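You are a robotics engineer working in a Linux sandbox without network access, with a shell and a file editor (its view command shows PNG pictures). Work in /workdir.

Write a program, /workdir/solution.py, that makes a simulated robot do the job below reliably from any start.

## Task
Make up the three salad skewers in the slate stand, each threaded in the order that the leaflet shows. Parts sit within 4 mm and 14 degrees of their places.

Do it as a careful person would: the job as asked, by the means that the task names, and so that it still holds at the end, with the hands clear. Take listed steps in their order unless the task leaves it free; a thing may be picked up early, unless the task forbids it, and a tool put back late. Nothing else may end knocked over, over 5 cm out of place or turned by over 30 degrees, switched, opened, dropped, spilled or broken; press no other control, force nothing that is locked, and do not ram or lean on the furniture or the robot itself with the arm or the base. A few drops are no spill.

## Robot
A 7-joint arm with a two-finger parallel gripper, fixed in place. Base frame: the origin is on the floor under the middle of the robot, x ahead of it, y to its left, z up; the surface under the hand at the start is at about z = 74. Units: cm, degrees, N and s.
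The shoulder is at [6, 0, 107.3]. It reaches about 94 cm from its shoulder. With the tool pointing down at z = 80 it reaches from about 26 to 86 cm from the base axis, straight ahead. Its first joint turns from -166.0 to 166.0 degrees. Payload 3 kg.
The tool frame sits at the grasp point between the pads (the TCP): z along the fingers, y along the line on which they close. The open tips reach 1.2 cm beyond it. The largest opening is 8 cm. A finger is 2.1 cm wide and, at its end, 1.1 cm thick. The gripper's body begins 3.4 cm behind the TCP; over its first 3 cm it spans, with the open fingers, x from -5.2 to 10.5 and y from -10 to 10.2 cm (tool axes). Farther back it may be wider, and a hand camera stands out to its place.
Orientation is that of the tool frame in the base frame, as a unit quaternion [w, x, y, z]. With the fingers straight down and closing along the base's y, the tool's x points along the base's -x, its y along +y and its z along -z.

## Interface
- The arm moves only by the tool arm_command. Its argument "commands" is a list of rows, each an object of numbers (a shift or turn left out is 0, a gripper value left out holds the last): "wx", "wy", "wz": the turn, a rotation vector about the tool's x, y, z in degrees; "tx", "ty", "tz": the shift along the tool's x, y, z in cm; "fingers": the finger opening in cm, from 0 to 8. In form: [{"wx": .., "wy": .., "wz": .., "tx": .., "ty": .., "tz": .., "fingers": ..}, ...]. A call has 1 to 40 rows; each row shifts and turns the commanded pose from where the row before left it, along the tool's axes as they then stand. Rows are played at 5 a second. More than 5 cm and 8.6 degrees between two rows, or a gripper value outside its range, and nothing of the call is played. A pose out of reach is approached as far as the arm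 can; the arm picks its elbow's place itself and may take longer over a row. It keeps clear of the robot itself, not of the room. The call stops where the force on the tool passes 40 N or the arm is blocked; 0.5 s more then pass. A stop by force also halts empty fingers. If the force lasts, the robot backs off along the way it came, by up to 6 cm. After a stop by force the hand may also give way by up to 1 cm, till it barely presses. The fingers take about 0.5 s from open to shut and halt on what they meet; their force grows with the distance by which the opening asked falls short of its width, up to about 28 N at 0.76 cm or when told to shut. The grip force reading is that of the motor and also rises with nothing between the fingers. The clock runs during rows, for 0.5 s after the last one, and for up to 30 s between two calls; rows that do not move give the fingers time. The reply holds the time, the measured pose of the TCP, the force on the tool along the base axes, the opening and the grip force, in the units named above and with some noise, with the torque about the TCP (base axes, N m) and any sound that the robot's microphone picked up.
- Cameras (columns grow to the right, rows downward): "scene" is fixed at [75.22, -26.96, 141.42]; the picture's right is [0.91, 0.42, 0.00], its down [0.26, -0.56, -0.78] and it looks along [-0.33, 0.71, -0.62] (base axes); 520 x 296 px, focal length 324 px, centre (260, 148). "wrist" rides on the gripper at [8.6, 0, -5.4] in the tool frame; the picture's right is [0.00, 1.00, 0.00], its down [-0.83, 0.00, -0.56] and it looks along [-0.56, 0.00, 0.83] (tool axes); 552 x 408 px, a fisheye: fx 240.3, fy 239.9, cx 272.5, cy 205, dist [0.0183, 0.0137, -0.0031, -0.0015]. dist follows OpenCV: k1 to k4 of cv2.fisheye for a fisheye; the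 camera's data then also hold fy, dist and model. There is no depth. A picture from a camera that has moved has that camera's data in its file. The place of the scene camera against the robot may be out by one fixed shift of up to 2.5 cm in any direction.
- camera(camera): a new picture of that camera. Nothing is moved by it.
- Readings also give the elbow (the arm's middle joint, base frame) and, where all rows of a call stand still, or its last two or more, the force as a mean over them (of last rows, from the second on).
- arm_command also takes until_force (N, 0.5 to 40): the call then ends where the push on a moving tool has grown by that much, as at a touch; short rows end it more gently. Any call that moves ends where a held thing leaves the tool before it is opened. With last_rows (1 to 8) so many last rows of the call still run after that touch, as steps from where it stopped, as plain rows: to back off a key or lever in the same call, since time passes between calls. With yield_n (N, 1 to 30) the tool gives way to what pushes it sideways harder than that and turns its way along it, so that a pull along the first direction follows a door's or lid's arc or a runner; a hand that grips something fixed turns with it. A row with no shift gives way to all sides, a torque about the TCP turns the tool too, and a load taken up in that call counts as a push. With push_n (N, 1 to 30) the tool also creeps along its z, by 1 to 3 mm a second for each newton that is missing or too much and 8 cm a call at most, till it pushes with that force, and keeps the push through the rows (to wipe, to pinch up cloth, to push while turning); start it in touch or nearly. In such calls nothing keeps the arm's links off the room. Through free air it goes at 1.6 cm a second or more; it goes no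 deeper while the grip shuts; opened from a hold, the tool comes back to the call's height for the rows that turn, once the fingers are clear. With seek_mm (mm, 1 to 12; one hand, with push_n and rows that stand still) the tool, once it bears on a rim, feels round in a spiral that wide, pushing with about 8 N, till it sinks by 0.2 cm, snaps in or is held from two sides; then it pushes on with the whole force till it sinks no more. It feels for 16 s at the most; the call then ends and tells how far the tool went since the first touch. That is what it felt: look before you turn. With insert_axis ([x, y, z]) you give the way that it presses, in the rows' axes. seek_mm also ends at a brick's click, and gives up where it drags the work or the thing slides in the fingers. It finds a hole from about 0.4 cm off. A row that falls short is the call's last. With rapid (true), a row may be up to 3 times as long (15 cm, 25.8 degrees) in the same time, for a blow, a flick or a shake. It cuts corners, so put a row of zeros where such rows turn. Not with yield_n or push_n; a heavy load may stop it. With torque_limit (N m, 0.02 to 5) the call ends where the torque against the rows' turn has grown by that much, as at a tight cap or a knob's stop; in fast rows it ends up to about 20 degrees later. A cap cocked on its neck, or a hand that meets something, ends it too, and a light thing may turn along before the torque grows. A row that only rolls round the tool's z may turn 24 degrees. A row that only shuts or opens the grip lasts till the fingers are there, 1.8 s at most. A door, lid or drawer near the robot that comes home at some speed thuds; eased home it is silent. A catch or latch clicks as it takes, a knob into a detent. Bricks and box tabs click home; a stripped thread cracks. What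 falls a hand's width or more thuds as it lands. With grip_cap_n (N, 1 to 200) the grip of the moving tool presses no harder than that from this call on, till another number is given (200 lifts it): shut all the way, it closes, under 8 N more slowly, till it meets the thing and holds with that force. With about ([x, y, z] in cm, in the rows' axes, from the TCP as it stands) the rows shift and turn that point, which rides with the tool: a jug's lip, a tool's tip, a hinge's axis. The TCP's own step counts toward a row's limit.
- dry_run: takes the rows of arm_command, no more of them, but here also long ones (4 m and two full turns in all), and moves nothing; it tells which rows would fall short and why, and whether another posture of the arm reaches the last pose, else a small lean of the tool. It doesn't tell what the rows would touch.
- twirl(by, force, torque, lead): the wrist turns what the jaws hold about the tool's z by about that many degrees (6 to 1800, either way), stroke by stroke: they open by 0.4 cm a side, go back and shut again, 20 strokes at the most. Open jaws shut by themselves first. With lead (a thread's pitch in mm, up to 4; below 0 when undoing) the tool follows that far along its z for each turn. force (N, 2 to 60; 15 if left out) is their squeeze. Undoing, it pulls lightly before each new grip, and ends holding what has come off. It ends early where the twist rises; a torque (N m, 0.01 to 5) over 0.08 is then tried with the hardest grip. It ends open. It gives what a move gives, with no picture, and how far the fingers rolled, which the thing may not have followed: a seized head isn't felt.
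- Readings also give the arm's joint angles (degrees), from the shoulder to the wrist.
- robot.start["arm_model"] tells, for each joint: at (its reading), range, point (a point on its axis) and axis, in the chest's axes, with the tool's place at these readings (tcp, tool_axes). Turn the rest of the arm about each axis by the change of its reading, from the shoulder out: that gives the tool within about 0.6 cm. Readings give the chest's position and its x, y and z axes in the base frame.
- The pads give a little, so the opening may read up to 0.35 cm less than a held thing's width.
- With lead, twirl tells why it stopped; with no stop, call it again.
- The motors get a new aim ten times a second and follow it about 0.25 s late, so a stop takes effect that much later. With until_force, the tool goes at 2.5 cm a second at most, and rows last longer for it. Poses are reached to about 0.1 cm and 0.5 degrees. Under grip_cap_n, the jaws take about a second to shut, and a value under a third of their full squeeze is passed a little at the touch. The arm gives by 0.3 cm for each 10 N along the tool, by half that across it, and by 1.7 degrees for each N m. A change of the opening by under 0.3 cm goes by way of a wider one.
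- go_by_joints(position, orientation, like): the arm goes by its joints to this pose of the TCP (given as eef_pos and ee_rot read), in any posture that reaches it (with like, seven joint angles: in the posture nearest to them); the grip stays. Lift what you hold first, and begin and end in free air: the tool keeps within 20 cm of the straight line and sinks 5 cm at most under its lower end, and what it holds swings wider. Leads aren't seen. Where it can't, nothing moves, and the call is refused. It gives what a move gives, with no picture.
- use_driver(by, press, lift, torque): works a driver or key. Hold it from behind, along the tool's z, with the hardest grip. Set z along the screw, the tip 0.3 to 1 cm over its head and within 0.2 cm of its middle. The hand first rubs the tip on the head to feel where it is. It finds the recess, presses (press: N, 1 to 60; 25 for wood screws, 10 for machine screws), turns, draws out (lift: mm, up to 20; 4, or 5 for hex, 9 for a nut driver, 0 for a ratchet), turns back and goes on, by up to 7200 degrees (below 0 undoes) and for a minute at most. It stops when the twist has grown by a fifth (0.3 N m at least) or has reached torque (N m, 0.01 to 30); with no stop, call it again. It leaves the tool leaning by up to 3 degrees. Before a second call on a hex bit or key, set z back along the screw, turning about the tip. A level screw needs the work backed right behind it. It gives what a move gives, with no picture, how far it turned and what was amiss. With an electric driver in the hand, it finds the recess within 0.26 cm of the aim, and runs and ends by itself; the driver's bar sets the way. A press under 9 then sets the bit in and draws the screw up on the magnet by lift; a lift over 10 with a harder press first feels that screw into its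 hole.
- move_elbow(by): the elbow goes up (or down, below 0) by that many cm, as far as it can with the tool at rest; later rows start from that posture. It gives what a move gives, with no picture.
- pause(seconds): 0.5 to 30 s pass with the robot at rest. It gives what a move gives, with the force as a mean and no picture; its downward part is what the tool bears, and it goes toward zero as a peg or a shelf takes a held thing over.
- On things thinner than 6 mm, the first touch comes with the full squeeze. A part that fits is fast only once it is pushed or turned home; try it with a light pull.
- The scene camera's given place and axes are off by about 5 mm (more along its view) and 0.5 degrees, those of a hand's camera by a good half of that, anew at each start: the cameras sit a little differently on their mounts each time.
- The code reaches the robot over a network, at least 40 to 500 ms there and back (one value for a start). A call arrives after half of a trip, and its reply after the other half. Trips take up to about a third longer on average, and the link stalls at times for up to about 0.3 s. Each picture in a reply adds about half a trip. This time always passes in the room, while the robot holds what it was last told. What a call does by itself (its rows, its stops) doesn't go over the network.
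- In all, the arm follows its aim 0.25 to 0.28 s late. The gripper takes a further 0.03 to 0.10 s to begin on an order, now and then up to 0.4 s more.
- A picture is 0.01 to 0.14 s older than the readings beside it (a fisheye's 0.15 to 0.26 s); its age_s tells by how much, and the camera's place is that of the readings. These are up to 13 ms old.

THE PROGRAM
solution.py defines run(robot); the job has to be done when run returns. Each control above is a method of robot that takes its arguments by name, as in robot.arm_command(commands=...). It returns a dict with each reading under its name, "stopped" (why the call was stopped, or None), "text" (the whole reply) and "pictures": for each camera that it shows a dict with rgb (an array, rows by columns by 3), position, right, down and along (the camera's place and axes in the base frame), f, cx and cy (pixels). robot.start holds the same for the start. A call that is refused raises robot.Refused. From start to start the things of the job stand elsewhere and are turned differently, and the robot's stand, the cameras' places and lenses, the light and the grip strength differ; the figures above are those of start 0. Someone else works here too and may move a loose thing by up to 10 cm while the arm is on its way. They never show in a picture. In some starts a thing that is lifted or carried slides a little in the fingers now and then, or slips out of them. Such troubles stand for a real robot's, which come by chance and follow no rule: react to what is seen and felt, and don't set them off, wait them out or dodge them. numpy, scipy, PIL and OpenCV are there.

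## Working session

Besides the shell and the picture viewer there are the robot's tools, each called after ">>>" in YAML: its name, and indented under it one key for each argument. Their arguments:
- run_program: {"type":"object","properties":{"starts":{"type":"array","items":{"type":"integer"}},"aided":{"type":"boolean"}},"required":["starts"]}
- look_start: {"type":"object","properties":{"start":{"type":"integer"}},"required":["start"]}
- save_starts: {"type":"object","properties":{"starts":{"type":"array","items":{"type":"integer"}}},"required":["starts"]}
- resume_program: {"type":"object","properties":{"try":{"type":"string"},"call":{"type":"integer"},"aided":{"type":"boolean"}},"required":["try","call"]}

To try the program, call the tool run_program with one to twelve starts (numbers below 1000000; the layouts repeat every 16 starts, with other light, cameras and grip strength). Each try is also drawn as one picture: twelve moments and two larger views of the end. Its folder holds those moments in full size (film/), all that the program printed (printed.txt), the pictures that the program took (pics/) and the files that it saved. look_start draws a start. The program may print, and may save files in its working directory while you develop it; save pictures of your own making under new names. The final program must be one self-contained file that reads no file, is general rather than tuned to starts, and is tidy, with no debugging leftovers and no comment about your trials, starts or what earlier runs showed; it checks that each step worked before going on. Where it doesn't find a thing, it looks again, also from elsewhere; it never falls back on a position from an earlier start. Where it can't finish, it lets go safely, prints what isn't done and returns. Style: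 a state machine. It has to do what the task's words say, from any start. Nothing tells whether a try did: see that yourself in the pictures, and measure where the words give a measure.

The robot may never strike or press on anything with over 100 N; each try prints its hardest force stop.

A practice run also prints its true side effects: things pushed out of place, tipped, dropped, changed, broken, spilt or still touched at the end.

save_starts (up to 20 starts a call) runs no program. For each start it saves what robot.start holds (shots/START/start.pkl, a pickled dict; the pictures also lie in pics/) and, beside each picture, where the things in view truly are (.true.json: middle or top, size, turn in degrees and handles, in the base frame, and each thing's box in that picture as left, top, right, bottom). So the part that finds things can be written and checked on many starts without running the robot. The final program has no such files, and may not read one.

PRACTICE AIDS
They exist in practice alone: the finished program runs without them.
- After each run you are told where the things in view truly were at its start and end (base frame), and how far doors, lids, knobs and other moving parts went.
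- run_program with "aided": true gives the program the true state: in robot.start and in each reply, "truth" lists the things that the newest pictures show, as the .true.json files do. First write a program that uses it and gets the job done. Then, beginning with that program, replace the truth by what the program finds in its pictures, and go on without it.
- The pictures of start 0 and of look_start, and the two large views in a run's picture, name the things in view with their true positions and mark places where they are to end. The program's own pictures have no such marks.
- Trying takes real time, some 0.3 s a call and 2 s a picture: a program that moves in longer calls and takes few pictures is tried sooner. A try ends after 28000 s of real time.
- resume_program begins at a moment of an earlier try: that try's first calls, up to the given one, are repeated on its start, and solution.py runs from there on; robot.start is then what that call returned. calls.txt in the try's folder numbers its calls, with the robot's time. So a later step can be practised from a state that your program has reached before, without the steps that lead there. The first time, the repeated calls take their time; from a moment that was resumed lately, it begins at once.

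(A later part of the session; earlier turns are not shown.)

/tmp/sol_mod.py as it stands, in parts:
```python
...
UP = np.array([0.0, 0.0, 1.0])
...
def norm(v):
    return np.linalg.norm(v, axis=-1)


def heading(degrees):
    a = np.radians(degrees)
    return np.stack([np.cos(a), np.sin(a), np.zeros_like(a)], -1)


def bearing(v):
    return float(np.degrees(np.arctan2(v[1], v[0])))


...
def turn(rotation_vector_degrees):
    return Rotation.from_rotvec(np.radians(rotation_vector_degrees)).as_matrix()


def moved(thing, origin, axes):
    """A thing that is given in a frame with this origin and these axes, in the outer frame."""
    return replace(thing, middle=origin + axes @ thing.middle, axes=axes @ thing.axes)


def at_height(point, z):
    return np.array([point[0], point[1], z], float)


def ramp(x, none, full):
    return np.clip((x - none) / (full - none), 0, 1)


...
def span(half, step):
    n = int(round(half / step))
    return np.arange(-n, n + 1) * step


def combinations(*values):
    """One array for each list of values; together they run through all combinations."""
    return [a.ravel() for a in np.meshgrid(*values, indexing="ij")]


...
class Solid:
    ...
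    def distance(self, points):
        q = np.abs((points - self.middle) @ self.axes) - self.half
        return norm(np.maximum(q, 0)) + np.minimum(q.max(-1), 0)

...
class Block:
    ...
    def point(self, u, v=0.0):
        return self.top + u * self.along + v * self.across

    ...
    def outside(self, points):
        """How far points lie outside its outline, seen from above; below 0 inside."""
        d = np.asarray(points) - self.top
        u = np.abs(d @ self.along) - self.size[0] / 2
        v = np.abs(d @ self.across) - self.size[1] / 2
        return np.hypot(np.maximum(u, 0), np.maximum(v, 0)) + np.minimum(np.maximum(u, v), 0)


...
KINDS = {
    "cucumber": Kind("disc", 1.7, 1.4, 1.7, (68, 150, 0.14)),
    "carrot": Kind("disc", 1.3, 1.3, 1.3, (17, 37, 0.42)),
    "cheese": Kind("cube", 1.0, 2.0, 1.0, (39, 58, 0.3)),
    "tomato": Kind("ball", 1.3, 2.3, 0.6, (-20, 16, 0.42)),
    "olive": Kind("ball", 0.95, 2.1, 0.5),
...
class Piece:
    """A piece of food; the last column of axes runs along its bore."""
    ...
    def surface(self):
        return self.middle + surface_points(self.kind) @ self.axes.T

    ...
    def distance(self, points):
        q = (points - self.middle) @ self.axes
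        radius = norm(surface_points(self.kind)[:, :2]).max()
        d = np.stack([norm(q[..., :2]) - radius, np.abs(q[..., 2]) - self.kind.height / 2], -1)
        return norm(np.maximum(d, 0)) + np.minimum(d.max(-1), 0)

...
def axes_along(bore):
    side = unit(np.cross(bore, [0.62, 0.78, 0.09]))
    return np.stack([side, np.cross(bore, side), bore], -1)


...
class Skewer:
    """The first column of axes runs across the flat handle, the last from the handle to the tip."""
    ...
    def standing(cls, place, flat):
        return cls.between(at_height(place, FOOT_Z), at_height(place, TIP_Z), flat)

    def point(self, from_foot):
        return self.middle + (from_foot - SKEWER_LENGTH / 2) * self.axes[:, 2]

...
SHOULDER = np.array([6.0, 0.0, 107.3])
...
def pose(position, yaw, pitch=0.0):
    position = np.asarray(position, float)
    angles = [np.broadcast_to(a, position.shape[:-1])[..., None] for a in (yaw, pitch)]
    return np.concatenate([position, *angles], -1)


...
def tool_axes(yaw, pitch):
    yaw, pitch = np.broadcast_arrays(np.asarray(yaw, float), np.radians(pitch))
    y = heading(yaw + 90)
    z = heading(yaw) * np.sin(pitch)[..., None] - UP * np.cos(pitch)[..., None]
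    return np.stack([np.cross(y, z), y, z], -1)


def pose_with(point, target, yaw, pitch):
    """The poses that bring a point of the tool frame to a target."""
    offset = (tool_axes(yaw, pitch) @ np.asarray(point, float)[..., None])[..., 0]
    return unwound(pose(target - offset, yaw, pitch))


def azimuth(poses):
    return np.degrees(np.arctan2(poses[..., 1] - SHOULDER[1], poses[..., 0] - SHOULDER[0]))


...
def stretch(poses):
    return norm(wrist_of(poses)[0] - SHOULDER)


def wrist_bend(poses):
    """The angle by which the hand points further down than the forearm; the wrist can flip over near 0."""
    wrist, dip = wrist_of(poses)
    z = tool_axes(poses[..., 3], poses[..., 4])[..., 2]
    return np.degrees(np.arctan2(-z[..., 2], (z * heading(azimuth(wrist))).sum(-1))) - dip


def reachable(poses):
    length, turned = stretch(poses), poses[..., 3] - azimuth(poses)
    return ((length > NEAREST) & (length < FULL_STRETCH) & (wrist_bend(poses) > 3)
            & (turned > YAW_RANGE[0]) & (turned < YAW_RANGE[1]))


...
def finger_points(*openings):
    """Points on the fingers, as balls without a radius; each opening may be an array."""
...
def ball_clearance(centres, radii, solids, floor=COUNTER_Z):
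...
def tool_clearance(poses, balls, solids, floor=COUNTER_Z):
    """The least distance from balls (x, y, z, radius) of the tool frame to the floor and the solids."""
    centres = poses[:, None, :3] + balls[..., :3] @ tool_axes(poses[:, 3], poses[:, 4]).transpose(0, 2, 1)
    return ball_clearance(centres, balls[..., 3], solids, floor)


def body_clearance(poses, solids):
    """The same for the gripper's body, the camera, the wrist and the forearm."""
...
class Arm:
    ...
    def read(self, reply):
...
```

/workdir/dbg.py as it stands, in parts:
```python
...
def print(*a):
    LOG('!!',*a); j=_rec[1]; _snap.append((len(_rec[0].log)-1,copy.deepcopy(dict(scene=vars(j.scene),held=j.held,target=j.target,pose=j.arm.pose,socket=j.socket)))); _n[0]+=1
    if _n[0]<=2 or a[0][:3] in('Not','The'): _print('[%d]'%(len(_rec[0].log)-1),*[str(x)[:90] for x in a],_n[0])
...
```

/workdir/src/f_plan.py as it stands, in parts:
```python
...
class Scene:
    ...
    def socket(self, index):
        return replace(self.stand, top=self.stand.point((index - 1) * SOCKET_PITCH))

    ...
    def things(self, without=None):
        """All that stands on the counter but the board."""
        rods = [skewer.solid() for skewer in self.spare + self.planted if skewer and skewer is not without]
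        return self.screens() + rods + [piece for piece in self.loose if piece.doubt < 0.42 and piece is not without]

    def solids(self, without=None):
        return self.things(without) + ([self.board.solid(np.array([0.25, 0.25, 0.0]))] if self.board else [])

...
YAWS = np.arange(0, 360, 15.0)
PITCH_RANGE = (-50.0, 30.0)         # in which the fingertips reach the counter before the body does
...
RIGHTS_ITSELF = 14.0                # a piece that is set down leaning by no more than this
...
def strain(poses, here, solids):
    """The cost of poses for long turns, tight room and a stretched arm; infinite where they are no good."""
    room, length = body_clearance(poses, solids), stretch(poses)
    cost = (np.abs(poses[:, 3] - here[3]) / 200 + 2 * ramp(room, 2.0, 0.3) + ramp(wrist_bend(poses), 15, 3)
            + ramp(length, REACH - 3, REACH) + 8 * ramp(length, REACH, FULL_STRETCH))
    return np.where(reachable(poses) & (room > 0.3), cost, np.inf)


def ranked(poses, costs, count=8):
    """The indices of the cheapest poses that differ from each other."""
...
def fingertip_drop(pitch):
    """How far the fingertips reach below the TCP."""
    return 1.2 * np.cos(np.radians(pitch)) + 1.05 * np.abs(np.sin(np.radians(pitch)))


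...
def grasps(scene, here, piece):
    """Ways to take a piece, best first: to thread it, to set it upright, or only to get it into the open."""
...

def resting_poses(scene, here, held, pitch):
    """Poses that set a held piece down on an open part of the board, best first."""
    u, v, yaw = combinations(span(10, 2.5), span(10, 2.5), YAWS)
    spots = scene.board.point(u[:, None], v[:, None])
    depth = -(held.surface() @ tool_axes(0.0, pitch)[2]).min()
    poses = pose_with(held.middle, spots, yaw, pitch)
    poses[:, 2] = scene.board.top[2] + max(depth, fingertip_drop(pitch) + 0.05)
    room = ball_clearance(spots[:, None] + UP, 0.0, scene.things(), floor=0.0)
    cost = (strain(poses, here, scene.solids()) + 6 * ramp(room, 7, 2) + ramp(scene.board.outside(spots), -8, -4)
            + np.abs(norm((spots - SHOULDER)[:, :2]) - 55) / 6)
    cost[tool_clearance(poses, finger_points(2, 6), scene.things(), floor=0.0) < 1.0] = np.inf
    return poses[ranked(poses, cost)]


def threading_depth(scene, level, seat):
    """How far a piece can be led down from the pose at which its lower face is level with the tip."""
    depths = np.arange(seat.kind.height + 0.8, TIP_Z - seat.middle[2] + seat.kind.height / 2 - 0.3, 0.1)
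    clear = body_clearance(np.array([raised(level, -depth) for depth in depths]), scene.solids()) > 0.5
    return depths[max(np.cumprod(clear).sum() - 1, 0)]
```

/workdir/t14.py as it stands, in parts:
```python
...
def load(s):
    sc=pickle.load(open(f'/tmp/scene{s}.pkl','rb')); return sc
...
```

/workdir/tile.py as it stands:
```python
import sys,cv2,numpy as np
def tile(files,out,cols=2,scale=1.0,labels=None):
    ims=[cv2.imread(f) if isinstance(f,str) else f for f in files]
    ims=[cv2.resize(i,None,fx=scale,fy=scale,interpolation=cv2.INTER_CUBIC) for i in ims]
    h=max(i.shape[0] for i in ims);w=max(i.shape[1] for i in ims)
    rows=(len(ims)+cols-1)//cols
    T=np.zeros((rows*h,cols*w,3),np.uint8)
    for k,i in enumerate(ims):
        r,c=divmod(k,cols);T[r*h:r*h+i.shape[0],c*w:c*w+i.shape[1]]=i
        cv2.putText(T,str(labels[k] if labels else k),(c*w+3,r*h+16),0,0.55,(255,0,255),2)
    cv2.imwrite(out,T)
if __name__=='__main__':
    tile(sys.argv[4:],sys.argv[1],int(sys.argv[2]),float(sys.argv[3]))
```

```bash
cd /workdir && cat dbg.py rec.py dev.py t25.py t31.py t37.py t23.py; ls runs | tail -30
```

```text
np.set_printoptions(precision=2,suppress=True,linewidth=200)
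_n=[0]; _lines=[]; _rec=[None,None]; _snap=[]
def LOG(*a):
    r=_rec[0]
    _lines.append('[%d p%d] '%(len(r.log)-1,sum(l[0]=='camera' for l in r.log))+' '.join('%.2f'%x if isinstance(x,float) else str(x) for x in a))
_print=print
def print(*a):
    LOG('!!',*a); j=_rec[1]; _snap.append((len(_rec[0].log)-1,copy.deepcopy(dict(scene=vars(j.scene),held=j.held,target=j.target,pose=j.arm.pose,socket=j.socket)))); _n[0]+=1
    if _n[0]<=2 or a[0][:3] in('Not','The'): _print('[%d]'%(len(_rec[0].log)-1),*[str(x)[:90] for x in a],_n[0])
def run(robot):
    import traceback
    robot=Recorder(robot); _rec[0]=robot
    job=Job(robot); _rec[1]=job
    try: job.run()
    except Exception: _print(traceback.format_exc()[-1500:])
    open('dbg.txt','w').write('\n'.join(_lines)+'\n'); robot.save()
    sc=job.scene
    def plain(x):
        if isinstance(x,(Piece,Skewer,Block,Solid)): return ('@',type(x).__name__,{k:plain(v) for k,v in vars(x).items()})
        if isinstance(x,dict): return {k:plain(v) for k,v in x.items()}
        if isinstance(x,list): return [plain(v) for v in x]
        return x
    _pickle.dump({i:plain(d) for i,d in _snap},open('snap.pkl','wb'))
    _pickle.dump(dict(mount=job.arm.mount,blocks=[b and (b.top,b.yaw) for b in (sc.stand,sc.board,sc.holder)]),open('meta.pkl','wb'))


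import pickle as _pickle
class Recorder:
    def __init__(s, robot):
        s._r=robot; s.start=robot.start; s.Refused=robot.Refused; s.log=[('start',{},s._strip(robot.start))]; s.truth=robot.start.get('truth'); s.last=robot.start
    def _strip(s,rep):
        return dict(rep)
    def __getattr__(s,name):
        f=getattr(s._r,name)
        def call(**k):
            rep=f(**k); s.log.append((name,k,s._strip(rep))); s.last=rep
            if rep.get('truth') is not None: s.truth=rep['truth']
            return rep
        return call
    def save(s):
        out=[]
        for n,k,rep in s.log:
            rep=dict(rep); rep['pictures']={c:{a:b for a,b in p.items() if a!='rgb'} for c,p in (rep.get('pictures') or {}).items()}
            out.append((n,k,rep))
        _pickle.dump(out,open('log.pkl','wb'))
import sys,glob,json,pickle,os
_src=''.join(open(f).read() for f in sorted(glob.glob('/workdir/src/*.py')))
open('/tmp/sol_mod.py','w').write(_src); sys.path.insert(0,'/tmp')
import sol_mod as S
from sol_mod import *
from tile import tile
np.set_printoptions(precision=2,suppress=True,linewidth=170)
def loadview(path,mount=None):
    p=json.load(open(path.replace('.png','.json')));p['rgb']=cv2.imread(path)[...,::-1].copy();return View(p,mount)
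def bgr(I): return np.clip(I[...,::-1],0,255).astype(np.uint8).copy()
def dataset(s):
    d=pickle.load(open('/workdir/cache.pkl','rb'))[s]
    return [loadview(f,d['mount']) for f in d['files'][1:]],Block(d['top'],d['yaw'],STAND_SIZE),d['truth']
def closeups():
    out=[]
    for d in sorted(glob.glob('/workdir/runs/011_*')+glob.glob('/workdir/runs/012_*')):
        m=pickle.load(open(d+'/meta.pkl','rb')); L=pickle.load(open(d+'/log.pkl','rb'))
        T=[t for n,k,rep in L for t in rep.get('truth') or []]
        names=dict(zip([i for i,l in enumerate(L) if l[0] in('start','camera')],sorted(glob.glob(d+'/pics/*_wrist.png'))))
        blocks=[Block(t,y,s) for (t,y),s in zip(m['blocks'],(STAND_SIZE,BOARD_SIZE,HOLDER_SIZE))]
        if d.endswith('start5'): blocks[1].top=blocks[1].top+4.2*blocks[1].across
        for name,c,files in m['meta']:
            t=min((t for t in T if name in t['name']),key=lambda t:norm(np.array(t['centre'])-c))
            if norm(np.array(t['centre'])-c)>2: t=None
            out.append(dict(dir=d,name=name,c=c,files=[names[f] for f in files],truth=t,mount=m['mount'],blocks=blocks))
    return out
def draw_piece(w,p,edge=None,half=45,size=210):
    u,v=w.project(p.middle).astype(int); I=np.pad(w.rgb,((60,60),(60,60),(0,0)))[v-half+60:v+half+60,u-half+60:u+half+60]
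    if p.name=='olive': I=255*(I/255)**.6
    k=size/(2*half); I=cv2.resize(bgr(I),(size,size),interpolation=cv2.INTER_CUBIC); f=lambda q:((q-[u-half,v-half]+.5)*k-.5)
    cv2.polylines(I,[(cv2.convexHull(f(w.project(p.surface())).astype(np.float32))*16).astype(np.int32)],True,(255,255,0),1,cv2.LINE_AA,4)
    m,n,fc=facing_end(w,p); cv2.circle(I,tuple((f(w.project(m))*16).astype(int)),30,(255,0,255),-1,cv2.LINE_AA,4)
    if edge is not None:
        for e in edge: cv2.circle(I,tuple(f(e).round().astype(int)),1,(0,0,0),-1)
    return I
def sheet(ims,cols,path='/workdir/v/o.png'):
    ims=list(ims)
    while len(ims)%cols: ims.append(ims[0]*0)
    cv2.imwrite(path,np.vstack([np.hstack(ims[i:i+cols]) for i in range(0,len(ims),cols)]))
import re
class Run:
    def __init__(s,d):
        if not os.path.isdir(d): d=sorted(glob.glob(f'/workdir/runs/{d}'))[-1]
        s.d=d; s.L=pickle.load(open(d+'/log.pkl','rb')); m=pickle.load(open(d+'/meta.pkl','rb')); s.mount=m['mount']
        s.stand,s.board,s.holder=[b and Block(*b,z) for b,z in zip(m['blocks'],(STAND_SIZE,BOARD_SIZE,HOLDER_SIZE))]
        idx=[i for i,l in enumerate(s.L) if l[0]=='start' or l[0]=='camera' and l[1]['camera']=='wrist']
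        s.files=dict(zip(idx,sorted(glob.glob(d+'/pics/*_wrist.png'))))
        s.lines=[(int(re.match(r'\[(\d+)',l).group(1)),l.split('] ',1)[1].strip()) for l in open(d+'/dbg.txt') if l.startswith('[')]
    def reading(s,i):
        while 'eef_pos' not in s.L[i][2]: i-=1
        return s.L[i][2]
    def arm(s,i):
        a=Arm.__new__(Arm); a.read(s.reading(i)); return a
    def pic(s,i,back=0):
        return [k for k in s.files if k<=i][-1-back]
    def view(s,i,back=0):
        k=s.pic(i,back); v=loadview(s.files[k],s.mount); v.gap=s.reading(k)['finger_gap']; return v
    def truth(s,i):
        while not s.L[i][2].get('truth'): i-=1
        return s.L[i][2]['truth']
    def near(s,i,name,p):
        T=[t for t in s.truth(i) if name in t['name']]
        return min(T,key=lambda t:norm(np.array(t['centre'])-p)) if T else None
def nums(t): return np.array([float(x) for x in re.findall(r'-?\d+\.\d*|nan',t)])

def snap(R,i):
    def back(x):
        if isinstance(x,tuple) and len(x)==3 and isinstance(x[0],str) and x[0]=='@': return getattr(S,x[1])(**{k:back(v) for k,v in x[2].items()})
        if isinstance(x,dict): return {k:back(v) for k,v in x.items()}
        if isinstance(x,list): return [back(v) for v in x]
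        return x
    d=back(pickle.load(open(R.d+'/snap.pkl','rb'))[i]); sc=Scene(); vars(sc).update(d['scene']); d['scene']=sc; return d
from dev import *
R=Run(sys.argv[1]); name=sys.argv[2]
for i in range(int(sys.argv[3]),int(sys.argv[4])):
    n,k,rep=R.L[i]
    if n=='dry_run': continue
    a=R.arm(i); T=[t for t in rep.get('truth') or [] if name in t['name']]
    s=''
    if T:
        t=min(T,key=lambda t:norm(np.array(t['centre'])-a.position)); c=np.array(t['centre']); s=f"true {c} in hand {(c-a.position)@a.axes} tilt {t['tilt']} turn {t.get('turn')}"
    print(i,n[:3],a.pose,'gap',a.gap,'F',a.force,'g',R.reading(i)['grip_force'],(rep.get('stopped') or '')[:20],s)
from dev import *
for r,i in [a.split(':') for a in sys.argv[1:]]:
    R=Run(r); i=int(i); d=snap(R,i); sc=d['scene']; p=d['target']
    print('==',r,i,[l for k,l in R.lines if k==i][-1],'| pose',d['pose'],'held',d['held'] and (d['held'].name,d['held'].middle))
    for j in range(i-3,i+1):
        if R.L[j][0]=='dry_run': print('  dry',j,R.L[j][2].get('text','')[:260].replace('\n',' '))
    if not d['held']:
        p=min(sc.loose,key=lambda q:norm(q.middle-p.middle)); print('  target',p.name,p.middle,round(p.tilt),'r',norm(p.middle[:2]-[6,0]).round(1),'leaf',sc.leaflet.distance(p.middle).round(1),'board',sc.board.outside(p.middle).round(1),'stand',sc.stand.outside(p.middle).round(1),
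          [(q.name,q.middle,round(q.doubt,2)) for q in sc.loose if q is not p and norm(q.middle-p.middle)<5])
        G=grasps(sc,d['pose'],p); print('  grasps',[(g.pose,g.put_pitch) for g in G[:3]])
# synthetic layouts: every real place in every real scene
from dev import *
import collections,time
rng=np.random.default_rng(int(sys.argv[1])); SC=[pickle.load(open(f'/tmp/scene{s}.pkl','rb')) for s in range(16)]
UV=[((p.middle-sc.stand.top)@sc.stand.along,(p.middle-sc.stand.top)@sc.stand.across) for sc in SC for p in sc.loose if p.doubt<.4]
here=pose([40,40,95],45,0); C=collections.Counter(); bad=[]; t0=time.time()
while sum(C.values())<int(sys.argv[2]):
    s=rng.integers(16); sc=copy.deepcopy(SC[s]); sc.planted=[Skewer.standing(sc.socket(k),sc.stand.along) for k in range(3)]; sc.spare=[]; sc.loose=[]
    u,v=UV[rng.integers(len(UV))]+rng.normal(0,1.5,2); name=rng.choice(list(KINDS)); k=KINDS[name]; tilt=90*(rng.random()<float(sys.argv[3]))
    p=Piece(name,at_height(sc.stand.point(u,v),0),turn(rng.uniform(0,360)*UP)@turn([tilt,0,0])); o=sc.board.outside(p.surface())
    if o.min()<0.1 and sc.board.outside(p.middle)>-0.3: continue
    p.middle[2]=(sc.board.top[2] if sc.board.outside(p.middle)<0 else 74)-p.surface()[:,2].min()
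    r=norm((p.middle-SHOULDER)[:2])
    if not 26<r<87 or sc.leaflet.distance(p.surface()).min()<1 or sc.stand.outside(p.surface()).min()<1 or sc.holder.outside(p.surface()).min()<1: continue
    sc.loose=[p]; G=grasps(sc,here,p); V=[]
    for n in range(4 if tilt else 2):
        L=lookouts(sc,here,p.middle,V)
        if len(L): V.append(type('V',(),dict(origin=L[0][:3]+tool_axes(*L[0][3:])@CAMERA_PLACE)))
    kind='none' if not G else 'direct' if np.isnan(G[0].put_pitch) else 'put'
    if len(V)<2: kind='nolook'
    elif G and not route(L[0] if len(L) else here,raised(G[0].pose,4),sc.solids(),finger_points(8,G[0].opening)): kind='noroute'
    C[kind]+=1
    if kind not in('direct','put'): print(kind,s,name,tilt,'uv %.1f %.1f r %.1f leaf %.1f board %.1f stand %.1f'%(u,v,r,sc.leaflet.distance(p.middle),sc.board.outside(p.middle),sc.stand.outside(p.middle))); bad.append(sc)
print(C,time.time()-t0); pickle.dump(bad,open(f'/tmp/bad{sys.argv[1]}.pkl','wb'))
# disturbances: changes of true places of loose things, and of held things in the hand
from dev import *
for d in sorted(glob.glob('runs/'+sys.argv[1]+('_*' if '_' not in sys.argv[1] else ''))):
    R=Run(d); known=[]; prev=None; out=[]; closed=False; last=None
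    for i,(n,k,rep) in enumerate(R.L):
        if n=='arm_command' and 'grip_cap_n' in k: closed=k['commands'][0]['fingers']==0; prev=None
        if rep.get('stopped') and 'as much as was asked' not in rep['stopped']: out.append(f"{i}: STOP {rep['stopped'][:110]}")
        if 'sound' in rep.get('text','') or 'heard' in rep.get('text',''): out.append(f"{i}: "+' '.join(l for l in rep['text'].split('\n') if 'sound' in l or 'heard' in l)[:80])
        T=rep.get('truth')
        if not T or n=='dry_run': continue
        a=R.arm(i)
        if closed and n=='arm_command':
            H=[t for t in T if norm(np.array(t['centre'])-a.position)<(7.5 if a.gap<.6 else 2.2) and ('skewer' in t['name'])==(a.gap<.6)]
            if H:
                t=min(H,key=lambda t:norm((np.array(t['centre'])-a.position)[:2])); c=(np.array(t['centre'])-a.position)@a.axes
                if prev is not None and norm(c-prev)>0.3: out.append(f"{i}: slide {t['name']} {c-prev} tilt {t['tilt']}")
                prev=c
        for t in T:
            c=np.array(t['centre'])
            if c[2]>77.5 and 'skewer' not in t['name'] or norm(c-a.position)<(9 if 'skewer' in t['name'] else 4): continue
            if not any(w in t['name'] for w in ('skewer','chunk','cube','tomato','olive','slate','garnish')): continue
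            if not any(q['name']==t['name'] and norm(c-q['centre'])<0.5 for q in known):
                if sum(q['name']==t['name'] for q in known)>=(3 if any(w in t['name'] for w in ('steel','chunk','cube','tomato','olive')) else 1) and not (R.stand.outside(c)<0 and 'steel' in t['name']):
                    if not any(l.startswith('put') and norm(nums(l)[:2]-c[:2])<2.5 for _,l in R.lines): out.append(f"{i}: new place {t['name']} {c} tilt {t['tilt']}")
                known.append(t)
    print(d[5:],*out[:int(sys.argv[2]) if len(sys.argv)>2 else 8],sep='\n    ')
014_start5
014_start7
014_start8
014_start9
015_start17
015_start19
015_start20
015_start22
015_start23
015_start24
015_start25
015_start26
015_start27
015_start28
015_start29
015_start31
016_start23
017_start20
019_start32
019_start33
019_start34
019_start35
019_start36
019_start37
019_start39
019_start42
019_start43
019_start45
019_start46
019_start47
```

```bash
cd /workdir && grep -n -E "carrot|grasp|put|!!" runs/019_start32/dbg.txt | cut -c1-170 | sed -n 1,70p
```

```text
1:[51 p17] survey [('tomato', np.float64(0.01)), ('cheese', np.float64(0.02)), ('cucumber', np.float64(0.03)), ('cucumber', np.float64(0.03)), ('cucumber', np.float64(0.0
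18:[218 p34] grasp [ 71.78  48.11  75.57 210.   -15.  ] 4.60 nan
24:[250 p40] piece carrot [50.77 14.82 74.65] 0.00 2 2.00
25:[253 p40] grasp [50.84 14.82 75.45  0.   -5.  ] 3.80 nan
30:[285 p48] grasp [78.89 36.42 75.91 74.58 30.  ] 3.25 -50.00
31:[292 p49] put [ 63.99  23.73  76.94 -45.   -50.  ]
33:[303 p51] grasp [63.63 24.19 76.7  45.37 -5.  ] 3.20 nan
38:[328 p57] grasp [ 42.    54.3   75.58  11.54 -15.  ] 3.20 nan
43:[355 p63] grasp [ 53.42  56.29  75.45 -45.    -5.  ] 3.78 nan
50:[408 p71] grasp [42.88 24.45 75.45 30.   -5.  ] 3.08 nan
55:[432 p77] grasp [ 54.75  39.41  76.65 -45.    -5.  ] 3.80 nan
60:[462 p83] grasp [ 55.65  50.12  76.7  -45.    -5.  ] 4.59 nan
64:[483 p89] piece carrot [63.35 12.89 74.65] 0.00 2 2.00
65:[486 p89] grasp [ 63.4   12.85  75.45 -45.    -5.  ] 3.80 nan
69:[523 p97] piece carrot [39.32 28.53 75.32] 88.22 4 0.76
70:[525 p97] grasp [39.32 28.54 75.42 46.26 -5.  ] 3.80 -5.00
71:[531 p98] put [58.1  36.61 76.88 45.   -5.  ]
72:[548 p102] piece carrot [58.2  36.62 76.52] 87.21 4 2.00
73:[551 p102] grasp [ 58.2   36.62  76.52 133.7    0.  ] 2.62 0.00
74:[558 p103] put [ 58.31  36.59  76.45 135.     0.  ]
75:[574 p107] piece carrot [58.3  36.76 76.53] 87.13 4 2.00
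76:[577 p107] grasp [ 58.3   36.76  76.53 134.02   0.  ] 2.63 0.00
77:[584 p108] put [ 58.14  36.76  76.55 135.     0.  ]
78:[602 p112] piece carrot [58.34 36.81 76.53] 87.01 4 2.00
79:[605 p112] grasp [ 58.34  36.81  76.53 135.1    0.  ] 2.63 0.00
80:[611 p113] put [ 58.2   36.7   76.52 135.     0.  ]
81:[627 p117] piece carrot [58.3  36.92 76.52] 87.59 4 1.79
82:[630 p117] grasp [ 58.3   36.92  76.52 134.8    0.  ] 2.61 0.00
83:[637 p118] put [ 58.14  36.76  76.51 135.     0.  ]
84:[653 p122] piece carrot [58.25 36.77 76.54] 86.01 4 1.78
85:[656 p122] grasp [ 58.25  36.77  76.54 134.16   0.  ] 2.68 0.00
86:[663 p123] put [ 58.22  36.68  76.45 135.     0.  ]
87:[679 p127] piece carrot [58.32 36.9  76.53] 86.87 4 1.68
88:[682 p127] grasp [ 58.32  36.9   76.53 134.36   0.  ] 2.64 0.00
89:[689 p128] put [ 58.15  36.75  76.5  135.     0.  ]
90:[692 p128] !! set_down: the carrot won't stand upright
91:[708 p132] piece carrot [58.33 36.81 76.53] 87.22 4 1.96
92:[711 p132] grasp [ 58.33  36.81  76.53 134.48   0.  ] 2.62 0.00
93:[718 p133] put [ 58.18  36.72  76.45 135.     0.  ]
94:[723 p133] !! set_down: the carrot won't stand upright
95:[752 p142] survey [('olive', np.float64(0.03)), ('tomato', np.float64(0.07)), ('cucumber', np.float64(0.08)), ('olive', np.float64(0.09)), ('carrot', np.float64(0.24))
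96:[766 p146] piece carrot [58.31 36.9  76.5 ] 88.93 4 2.00
97:[768 p146] grasp [ 58.31  36.9   76.6  137.84   0.  ] 2.55 0.00
98:[774 p147] put [ 58.19  36.7   76.49 135.     0.  ]
99:[790 p151] piece carrot [58.25 36.77 76.53] 86.43 4 1.81
100:[793 p151] grasp [ 58.25  36.77  76.53 134.54   0.  ] 2.66 0.00
101:[800 p152] put [ 58.15  36.74  76.75 135.     0.  ]
102:[816 p156] piece carrot [58.27 36.63 76.53] 86.54 4 1.72
103:[819 p156] grasp [ 58.27  36.63  76.53 134.46   0.  ] 2.65 0.00
104:[825 p157] put [ 58.22  36.67  76.64 135.     0.  ]
105:[841 p161] piece carrot [58.18 36.71 76.53] 87.14 4 1.63
106:[844 p161] grasp [ 58.18  36.71  76.53 134.27   0.  ] 2.63 0.00
107:[850 p162] put [ 58.2   36.68  76.61 135.     0.  ]
108:[866 p166] piece carrot [58.24 36.78 76.53] 86.64 4 1.84
109:[869 p166] grasp [ 58.24  36.78  76.53 134.49   0.  ] 2.65 0.00
110:[877 p167] put [ 58.18  36.7   76.46 135.     0.  ]
111:[893 p171] piece carrot [58.35 36.78 76.53] 87.09 4 1.98
112:[896 p171] grasp [ 58.35  36.78  76.53 134.4    0.  ] 2.63 0.00
113:[904 p172] put [ 58.22  36.66  76.69 135.     0.  ]
114:[920 p176] piece carrot [58.27 36.76 76.52] 87.55 4 1.86
115:[923 p176] grasp [ 58.27  36.76  76.52 134.55   0.  ] 2.61 0.00
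116:[929 p177] put [ 58.21  36.67  76.63 135.     0.  ]
117:[934 p177] !! set_down: the carrot won't stand upright
118:[949 p181] piece carrot [58.2  36.76 76.53] 87.27 4 1.91
119:[952 p181] grasp [ 58.2   36.76  76.53 134.3    0.  ] 2.62 0.00
120:[959 p182] put [ 58.29  36.59  76.56 135.     0.  ]
121:[963 p182] !! set_down: the carrot won't stand upright
122:[992 p191] survey [('olive', np.float64(0.02)), ('cucumber', np.float64(0.07)), ('tomato', np.float64(0.07)), ('olive', np.float64(0.07)), ('carrot', np.float64(0.26)
123:[1006 p195] piece carrot [58.23 36.68 76.5 ] 88.74 4 2.00
124:[1009 p195] grasp [ 58.23  36.68  76.6  137.48   0.  ] 2.56 0.00
```

```bash
cd /workdir && cat src/b_stand.py src/c_survey.py
```

```text
# ---------------------------------------------------------------- the stand

def is_brass(rgb):
    h, s, v = hsv(rgb)
    return (h > 25) & (h < 62) & (s > 0.25) & (v > 70)


def is_slate(rgb):
    _, _, v = hsv(rgb)
    return (v < 135) & (rgb[..., 0] - rgb[..., 2] < 10)


def stand_at(middle, yaw):
    """The stand with its long axis pointing to the right, as seen from the robot."""
    if heading(yaw + 90) @ at_height(middle, 0) < 0:
        yaw += 180
    return Block(np.array(middle, float), wrap(yaw), STAND_SIZE)


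def stand_match(view, stand):
    """How much of the slate is where it should be, times how little there is around it."""
    u, v = grid(span(11, 1), np.array([-2.9, -2.2, 2.2, 2.9]))
    top = stand.point(u, v)
    u, v = grid(span(11, 1), np.array([-7.5, 7.5]))
    around = stand.point(u, v)
    seen, seen_around = view.shows(top), view.shows(around)
    if seen.mean() < 0.6 or not seen_around.any():
        return 0.0
    slate = view.sample(top)[seen]
    lighter = view.sample(around)[seen_around].mean(-1) > 1.25 * np.median(slate.mean(-1))
    return is_slate(slate).mean() * min(1.0, 1.5 * lighter.mean())


def find_stand(view, z):
    """The stand, from three brass plates in a row on slate; None if it doesn't show."""
    spots = []
    for pixels in blobs(is_brass(view.rgb) & view.shows_pixels(pixel_grid(view)), 3):
        points = view.on_level(pixels, z)
        if np.ptp(points, axis=0).max() < 6 and norm(points.mean(0)[:2]) < 110:
            spots.append(points.mean(0))
    best, best_score = None, 0.6
    for a, b in itertools.combinations(spots, 2):
        if abs(norm(a - b) - 2 * SOCKET_PITCH) > 1.5:
            continue
        middle = (a + b) / 2
        miss = min(norm(spot - middle) for spot in spots)
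        if miss < 1.2:
            stand = stand_at(middle, bearing(b - a))
            score = stand_match(view, stand) - 0.1 * miss
            if score > best_score:
                best, best_score = stand, score
    return best


def pixel_grid(view):
    rows, cols = np.indices(view.raw.shape[:2])
    return np.stack([cols, rows], -1)


def plate_pixel(view, stand, socket):
    """Where the middle of an empty socket's plate shows in a view, or None."""
    u, v = grid(span(2.9, 0.04), span(2.3, 0.04))
    points = stand.point((socket - 1) * SOCKET_PITCH + u, v)
    if not view.shows(points[::10, ::10]).all():
        return None
    red = view.sample(points, smooth=True)[..., 0]
    patches = blobs(red > np.percentile(red, (50, 93)).mean(), 500)
    if not patches:
        return None
    plate = np.zeros(red.shape, bool)
    plate[tuple(max(patches, key=len).T[::-1])] = True
    distance = ndimage.distance_transform_edt(~ndimage.binary_fill_holes(plate))
    level = (np.median(red[plate]) + np.median(red[(distance > 5) & (distance < 10)])) / 2
    plate = ndimage.binary_fill_holes((red > level) & (distance < 4))
    area = plate.sum() * 0.04 ** 2
    if not 0.8 < area / np.prod(PLATE_SIZE) < 1.25:
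        return None
    return view.project(points[plate].mean(0))


def calibrate(views, stand):
    """Fit the camera's mount and the stand's place to the plates as seen from several sides."""
    def unpack(x):
        for view in views:
            view.correct(x[:6])
        return stand_at(x[6:9], x[9])

    def errors(x):
        block = unpack(x)
        misses = [view.project(block.point((k - 1) * SOCKET_PITCH)) - uv for view, k, uv in seen]
        return np.r_[np.ravel(misses) / 0.2, x[:6] / 0.3]

    x = np.r_[np.zeros(6), stand.top, stand.yaw]
    for _ in range(3):
        block = unpack(x)
        seen = [(view, k, plate_pixel(view, block, k)) for view in views for k in range(3)]
        seen = [s for s in seen if s[2] is not None]
        if len(seen) < 2 * len(views):
            return None
        fit = least_squares(errors, x, loss="soft_l1")
        x = fit.x
    if np.median(np.abs(fit.fun[:-6])) > 2.0:
        return None
    return x[:6], unpack(x)


# ---------------------------------------------------------------- board, holder and leaflet

def find_rectangle(views, guess, yaw, leeway, size, lean=90.0, dark=False):
    """The middle, yaw and edge contrast (0 to 1) of a light or dark rectangle at the height of guess."""
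    half = np.array(size[:2]) / 2
    marks = np.linspace(-0.85, 0.85, 7)
    rim = np.array([[s, m] for s in (-1, 1) for m in marks] + [[m, s] for s in (-1, 1) for m in marks])
    outward = np.trunc(rim)
    greys = [view.rgb.mean(-1) for view in views]

    def brightness(points):
        return np.ma.array([view.sample(points, grey) for view, grey in zip(views, greys)],
                           mask=[~view.shows(points) for view in views])

    def score(poses, fineness):
        middle = np.c_[poses[:, :2], np.full(len(poses), guess[2])][:, None]
        right = heading(poses[:, 2])[:, None]
        up = heading(poses[:, 2] + 90)[:, None] * np.sin(np.radians(lean)) + UP * np.cos(np.radians(lean))
        inner, outer = (brightness(middle + flat[:, :1] * right + flat[:, 1:] * up)
                        for flat in (rim * half + side * outward * max(0.8 * fineness, 0.2) for side in (-1, 1)))
        in_each_view = np.tanh((inner - outer) / 30).mean(0).filled(0)
        without_glare = np.tanh((inner.min(0) - outer.min(0)) / 30).filled(0)
        return (in_each_view + without_glare).mean(1) / (-2 if dark else 2)

    (x, y, yaw), contrast = best_on_grid(score, [*guess[:2], yaw], leeway, (1.0, 1.0, 55 / norm(half)))
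    return np.array([x, y, guess[2]]), yaw, contrast


def find_block(views, guess, yaw, leeway, size):
    top, yaw, contrast = find_rectangle(views, at_height(guess, COUNTER_Z + size[2]), yaw, leeway, size)
    return Block(top, yaw, size) if contrast > 0.4 else None


def find_leaflet(views, guess, yaw):
    """The leaflet and the room behind it, found by its black panel."""
    panel, yaw, contrast = find_rectangle(views, at_height(guess, PANEL_Z), yaw, (13, 13, 30), PANEL_SIZE,
                                          LEAFLET_LEAN, dark=True)
    if contrast < 0.6:
        return None
    right = heading(yaw)
    up = turn(-LEAFLET_LEAN * right) @ UP
    back = np.cross(up, right)
    middle = panel - PANEL_PLACE[0] * right - PANEL_PLACE[1] * up + 12 * back
    return Solid(middle, np.array([right, back, up]).T, np.array([LEAFLET_SIZE[0], 24, LEAFLET_SIZE[1]]) / 2)


# ---------------------------------------------------------------- pieces

@dataclass(frozen=True)
class Kind:
    shape: str
    radius: float
    height: float
    end_radius: float
    hues: tuple = None

    def tint(self, view):
        """How much each pixel has the colour of this kind, from 0 to 1."""
        h, s, v = view.hsv
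        if self.hues is None:
            around = cv2.morphologyEx(v, cv2.MORPH_CLOSE, np.ones((71, 71), np.uint8))
            dark = np.maximum(ramp(v, 70, 50), ramp(v / (around + 1), 0.66, 0.5))
            green = ramp((view.rgb[..., 1] - view.rgb[..., 0]) / (v + 10), 0.02, 0.12)
            return dark * (1 - green) * ramp(s * v, 45, 30)
        low, high, pale = self.hues
        return ramp(np.minimum(h - low, high - h), -1.5, 1.5) * ramp(s, 0.7 * pale, 1.3 * pale) * ramp(s * v, 4, 15)


KINDS = {
    "cucumber": Kind("disc", 1.7, 1.4, 1.7, (68, 150, 0.14)),
    "carrot": Kind("disc", 1.3, 1.3, 1.3, (17, 37, 0.42)),
    "cheese": Kind("cube", 1.0, 2.0, 1.0, (39, 58, 0.3)),
    "tomato": Kind("ball", 1.3, 2.3, 0.6, (-20, 16, 0.42)),
    "olive": Kind("ball", 0.95, 2.1, 0.5),
}


def spot_pieces(views, middle, yaw, half, board, screens, names=tuple(KINDS)):
    """Name, place and score of each piece that the views agree on, in a rectangle on the counter."""
    cell = 0.25
    u, v = grid(span(half[0], cell), span(half[1], cell))
    ground = at_height(middle, 0) + u * heading(yaw) + v * heading(yaw + 90)
    on_board = board.outside(ground) < 0
    tints = [np.stack([view.tint(name) for name in names], -1) for view in views]
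    scores = np.zeros(ground.shape[:2] + (len(names),))
    for floor, where in ((COUNTER_Z, ~on_board), (board.top[2], on_board)):
        points = ground + (floor + 1.0) * UP
        total, count = 0.0, 0.0
        for view, tint in zip(views, tints):
            seen = view.shows(points) & (view.origin[2] - floor > 0.4 * norm(points - view.origin))
            for screen in screens:
                seen &= ~screen.hides(points, view.origin)
            total = total + seen[..., None] * view.sample(points, tint).reshape(scores.shape)
            count = count + seen[..., None]
        agreed = (total / np.maximum(count, 1)) ** 2 * (count >= min(2, len(views)))
        for k, name in enumerate(names):
            r = norm(np.dstack(grid(span(4, cell), span(4, cell)))) - KINDS[name].radius
            core, ring = r < -0.15, (r > 1.0) & (r < 1.8)
            scores[where, k] = cv2.filter2D(agreed[..., k], -1, core / core.sum() - ring / ring.sum())[where]
    found = []
    while scores.max() > 0.45:
        row, col, k = np.unravel_index(scores.argmax(), scores.shape)
        floor = board.top[2] if on_board[row, col] else COUNTER_Z
        found.append((names[k], ground[row, col] + (floor + 1.0) * UP, scores[row, col, k]))
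        scores[norm(ground - ground[row, col]) < KINDS[names[k]].radius + 1.0] = 0
    return found
```

```bash
cd /workdir && python - <<'E'
import re
p='src/f_plan.py'; s=open(p).read()
old='''    """Poses that set a held piece down on an open part of the board, best first."""
'''
new='''    """Poses that set a held piece down on an open part of the board, best first.

    A piece that will still lie is turned with its bore across the arm, where the hand can tip it up.
    """
'''
assert old in s; s=s.replace(old,new)
old='''    cost = (strain(poses, here, scene.solids()) + 6 * ramp(room, 7, 2) + ramp(scene.board.outside(spots), -8, -4)
            + np.abs(norm((spots - SHOULDER)[:, :2]) - 55) / 6)
'''
new='''    along_arm = np.abs((tool_axes(yaw, pitch) @ held.bore * heading(azimuth(spots))).sum(1))
    cost = (strain(poses, here, scene.solids()) + 6 * ramp(room, 7, 2) + ramp(scene.board.outside(spots), -8, -4)
            + np.abs(norm((spots - SHOULDER)[:, :2]) - 55) / 6 + 6 * ramp(along_arm, 0.3, 0.9))
'''
assert old in s; s=s.replace(old,new); open(p,'w').write(s)
E
ls /tmp/scene*.pkl | head -3; cat > t38.py <<'E'
# synthetic chains: a lying piece is picked and put until it can be threaded
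from dev import *
import collections,time
S.LOG=lambda *a:None
rng=np.random.default_rng(int(sys.argv[1])); SC=[pickle.load(open(f'/tmp/scene{s}.pkl','rb')) for s in range(16)]
UV=[((p.middle-sc.stand.top)@sc.stand.along,(p.middle-sc.stand.top)@sc.stand.across) for sc in SC for p in sc.loose if p.doubt<.4]
C=collections.Counter(); t0=time.time()
while sum(C.values())<int(sys.argv[2]):
    here=pose([40,40,95],45,0)
    s=rng.integers(16); sc=copy.deepcopy(SC[s]); sc.planted=[Skewer.standing(sc.socket(k).top,sc.stand.along) for k in range(3)]; sc.spare=[]
    u,v=UV[rng.integers(len(UV))]+rng.normal(0,1.5,2); name=rng.choice(list(KINDS)); k=KINDS[name]
    p=Piece(name,at_height(sc.stand.point(u,v),0),turn(rng.uniform(0,360)*UP)@turn([90,0,0])); o=sc.board.outside(p.surface())
    if o.min()<0.1 and sc.board.outside(p.middle)>-0.3: continue
    p.middle[2]=(sc.board.top[2] if sc.board.outside(p.middle)<0 else 74)-p.surface()[:,2].min()
    r=norm((p.middle-SHOULDER)[:2])
    if not 26<r<84 or sc.leaflet.distance(p.surface()).min()<1 or sc.stand.outside(p.surface()).min()<1 or sc.holder.outside(p.surface()).min()<1: continue
    sc.loose=[q for q in sc.loose if q.doubt<.4 and norm((q.middle-p.middle)[:2])>5]; chain=[]; p0=p
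    for step in range(5):
        sc.loose.append(p); G=grasps(sc,here,p); sc.loose.remove(p)
        if not G: chain.append('nograsp'); break
        g=G[0]
        if np.isnan(g.put_pitch): chain.append('direct'); break
        A=tool_axes(*g.pose[3:]); held=replace(p,middle=(p.middle-g.pose[:3])@A,axes=A.T@p.axes)
        P=resting_poses(sc,g.pose,held,g.put_pitch)
        if not len(P): chain.append('noput'); break
        here=P[0]; p=moved(held,here[:3],tool_axes(*here[3:]))
        if p.tilt<RIGHTS_ITSELF+1: p=Piece(name,p.middle,turn(here[3]*UP)); chain.append('right')
        else: chain.append('move')
        p.middle[2]+=sc.board.top[2]-p.surface()[:,2].min()
    C[' '.join(chain)]+=1
    if chain[-1]!='direct' or len(chain)>3: print(chain,s,name,'uv %.1f %.1f r %.1f leaf %.1f board %.1f stand %.1f'%(u,v,r,sc.leaflet.distance(p0.middle),sc.board.outside(p0.middle),sc.stand.outside(p0.middle)),p.middle,round(bearing(p.bore)-azimuth(p.middle)))
print(C,time.time()-t0)
E
(python t38.py 1 150 & python t38.py 2 150; wait)
```

```text
/tmp/scene0.pkl
/tmp/scene1.pkl
/tmp/scene10.pkl
['move', 'move', 'move', 'move', 'move'] 11 olive uv 8.5 -13.4 r 49.8 leaf 30.3 board 10.0 stand 9.5 [44.16 40.05 76.15] 74
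['move', 'move', 'move', 'move', 'move'] 13 tomato uv 9.3 10.8 r 63.4 leaf 14.5 board 8.7 stand 6.9 [47.67 36.68 76.5 ] -101
['nograsp'] 6 olive uv 29.8 -12.4 r 33.6 leaf 36.7 board 1.4 stand 19.3 [26.32 26.75 74.95] -68
['move', 'move', 'move', 'move', 'move'] 13 tomato uv 49.3 25.1 r 79.8 leaf 24.8 board 5.8 stand 42.5 [47.67 36.68 76.5 ] -86
Counter({'right direct': 79, 'move right direct': 67, 'move move move move move': 3, 'nograsp': 1}) 572.7365918159485
Still running in the background as job /tmp/bash_jobs.1000/3f8f8af2b147 (pid 5744).
```

```bash
cd /workdir && sleep 30; cat /tmp/bash_jobs.1000/3f8f8af2b147/stdout | tail -8; cat > t39.py <<'E'
from dev import *
import time
S.LOG=lambda *a:None
for s,name,mid,b in((11,'olive',[44.16,40.05,76.15],74),(13,'tomato',[47.67,36.68,76.5],-101),(6,'olive',[26.32,26.75,74.95],-68)):
    sc=pickle.load(open(f'/tmp/scene{s}.pkl','rb')); sc.planted=[Skewer.standing(sc.socket(k).top,sc.stand.along) for k in range(3)]; sc.spare=[]
    mid=np.array(mid); p=Piece(name,mid,axes_along(heading(b+azimuth(mid))))
    sc.loose=[q for q in sc.loose if q.doubt<.4 and norm((q.middle-p.middle)[:2])>1]
    print(s,'board',sc.board.top,round(sc.board.yaw),'out',sc.board.outside(mid).round(1),'stand',sc.stand.outside(mid).round(1),[(q.name,(q.middle-mid)[:2]) for q in sc.loose if norm(q.middle-mid)<14])
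    t=time.time(); G=grasps(sc,pose([40,40,95],45,0),p); print(time.time()-t,[(g.pose,g.put_pitch) for g in G[:2]])
    for dy in (0,180):
      for pitch in (-50,-45,30):
        P=pose_with(np.array([0,0,.6]),mid,np.array([bearing(p.bore)+dy]),np.array([float(pitch)]))
        print('  ',P,'reach',reachable(P),stretch(P),wrist_bend(P),'turned',P[:,3]-azimuth(P),'body',body_clearance(P,sc.solids()),body_clearance(P,[]),tool_clearance(P,finger_points(2,3),sc.solids()))
E
python t39.py
```

```text
['move', 'move', 'move', 'move', 'move'] 13 tomato uv 49.3 25.1 r 79.8 leaf 24.8 board 5.8 stand 42.5 [47.67 36.68 76.5 ] -86
Counter({'right direct': 79, 'move right direct': 67, 'move move move move move': 3, 'nograsp': 1}) 572.7365918159485
['move', 'move', 'move', 'move', 'move'] 12 cheese uv 26.2 10.7 r 62.0 leaf 17.1 board -8.3 stand 15.4 [52.87 27.94 76.2 ] -106
['move', 'move', 'move', 'move', 'move'] 13 carrot uv 44.2 25.8 r 79.1 leaf 19.7 board 6.3 stand 38.6 [47.67 36.68 76.5 ] -86
['move', 'move', 'move', 'move', 'move'] 13 carrot uv 14.0 16.1 r 67.7 leaf 10.0 board 3.9 stand 12.3 [47.67 36.68 76.5 ] 94
['move', 'move', 'move', 'move', 'move'] 13 cheese uv 44.1 9.5 r 63.4 leaf 26.8 board -3.6 stand 32.2 [47.67 36.68 76.2 ] 79
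['move', 'move', 'move', 'move', 'move'] 13 olive uv 42.9 12.5 r 66.0 leaf 23.8 board -4.8 stand 31.7 [47.67 36.68 76.15] 79
Counter({'right direct': 79, 'move right direct': 66, 'move move move move move': 5}) 584.9418394565582
11 board [58.3  40.05 75.2 ] -45 out -4.8 stand 10.5 [('cheese', array([6.94, 8.35])), ('olive', array([10.84, -7.95])), ('tomato', array([ 7.27, -0.74])), ('cucumber', array([  5.68, -11.52]))]
1.1894757747650146 [(array([44.16, 40.05, 76.55, 30.38,  0.  ]), np.float64(0.0)), (array([44.16, 40.05, 76.55, 90.38,  0.  ]), np.float64(0.0))]
   [[ 43.93  40.45  76.54 120.38 -50.  ]] reach [ True] [55.86] [60.55] turned [73.54] body [-3.61] [1.65] [-0.24]
   [[ 43.95  40.42  76.57 120.38 -45.  ]] reach [ True] [54.76] [55.09] turned [73.58] body [-3.07] [2.26] [-0.22]
   [[ 44.31  39.79  76.67 120.38  30.  ]] reach [ True] [46.45] [14.87] turned [74.3] body [-0.79] [1.32] [-0.09]
   [[ 44.39  39.65  76.54 -59.62 -50.  ]] reach [False] [47.67] [15.32] turned [-105.54] body [-0.21] [1.65] [-0.24]
   [[ 44.37  39.68  76.57 -59.62 -45.  ]] reach [False] [47.21] [14.61] turned [-105.58] body [0.19] [2.26] [-0.22]
   [[ 44.01  40.31  76.67 -59.62  30.  ]] reach [False] [51.75] [41.23] turned [-106.3] body [-2.03] [1.32] [-0.09]
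13 board [51.21 33.15 75.2 ] -45 out -9.9 stand 15.5 [('cheese', array([-4.47,  7.42])), ('olive', array([  0.33, -12.38])), ('tomato', array([5.33, 8.99])), ('tomato', array([ 6.23, -6.98]))]
1.2013587951660156 [(array([47.67, 36.68, 76.6 , 45.36,  0.  ]), np.float64(0.0)), (array([47.67, 36.68, 76.6 , 30.36,  0.  ]), np.float64(0.0))]
   [[ 47.9   36.28  76.89 -59.64 -50.  ]] reach [False] [48.95] [24.25] turned [-100.53] body [-0.21] [2.] [0.11]
   [[ 47.88  36.31  76.92 -59.64 -45.  ]] reach [False] [48.4] [22.38] turned [-100.57] body [0.12] [2.61] [0.13]
   [[ 47.52  36.94  77.02 -59.64  30.  ]] reach [False] [51.03] [38.05] turned [-101.3] body [-1.1] [1.67] [0.26]
   [[ 47.44  37.08  76.89 120.36 -50.  ]] reach [ True] [54.66] [55.46] turned [78.54] body [-2.9] [2.] [0.11]
   [[ 47.46  37.05  76.92 120.36 -45.  ]] reach [ True] [53.67] [50.37] turned [78.57] body [-1.24] [2.61] [0.13]
   [[ 47.82  36.42  77.02 120.36  30.  ]] reach [ True] [47.33] [19.79] turned [79.3] body [-0.69] [1.67] [0.26]
6 board [39.21 36.9  75.2 ] -45 out 1.4 stand 19.3 [('carrot', array([11.38,  3.55])), ('tomato', array([ 1.88, -2.45])), ('cheese', array([8.38, 9.95]))]
1.3497943878173828 []
   [[ 26.76  26.63  75.34 -15.22 -50.  ]] reach [ True] [38.26] [46.17] turned [-67.28] body [-0.75] [0.45] [-0.75]
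   [[ 26.73  26.64  75.37 -15.22 -45.  ]] reach [ True] [36.73] [40.44] turned [-67.33] body [-0.14] [1.06] [-0.57]
   [[ 26.03  26.83  75.47 -15.22  30.  ]] reach [False] [26.5] [-12.08] turned [-68.48] body [0.12] [0.12] [-0.43]
   [[ 25.88  26.87  75.34 164.78 -50.  ]] reach [False] [28.99] [-5.61] turned [111.27] body [0.45] [0.45] [-0.56]
   [[ 25.91  26.86  75.37 164.78 -45.  ]] reach [False] [28.13] [-8.66] turned [111.33] body [1.06] [1.06] [-0.57]
   [[ 26.61  26.67  75.47 164.78  30.  ]] reach [ True] [32.58] [24.07] turned [112.47] body [-1.08] [0.12] [-0.43]
```

```bash
cd /workdir && python - <<'E'
p='src/f_plan.py'; s=open(p).read()
a=s.index('def resting_poses'); b=s.index('def threading_depth')
s=s[:a]+'''def resting_poses(scene, here, held, pitch):
    """Poses that set a held piece down on an open part of the board, best first."""
    u, v, yaw = combinations(span(10, 2.5), span(10, 2.5), YAWS)
    spots = scene.board.point(u[:, None], v[:, None])
    piece = moved(held, np.zeros(3), tool_axes(0.0, pitch))
    poses = pose_with(held.middle, spots, yaw, pitch)
    poses[:, 2] = scene.board.top[2] + max(-piece.surface()[:, 2].min(), fingertip_drop(pitch) + 0.05)
    room = ball_clearance(spots[:, None] + UP, 0.0, scene.things(), floor=0.0)
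    cost = (strain(poses, here, scene.solids()) + 6 * ramp(room, 7, 2) + ramp(scene.board.outside(spots), -8, -4)
            + np.abs(norm((spots - SHOULDER)[:, :2]) - 55) / 6)
    cost[tool_clearance(poses, finger_points(2, 6), scene.things(), floor=0.0) < 1.0] = np.inf
    if piece.tilt > RIGHTS_ITSELF:          # it will still lie, so there must be room to tip it up afterwards
        tipping = [pose_with(0.6 * UP, spots + UP, yaw + bearing(piece.bore) + side, steep)
                   for side in (0, 180) for steep in PITCH_RANGE]
        cost += np.min([strain(grips, here, scene.solids()) for grips in tipping], 0).clip(max=20)
    return poses[ranked(poses, cost)]


'''+s[b:]
open(p,'w').write(s)
E
(timeout 550 python t38.py 1 110 & timeout 550 python t38.py 2 110; wait)
```

```text
(no output)
```

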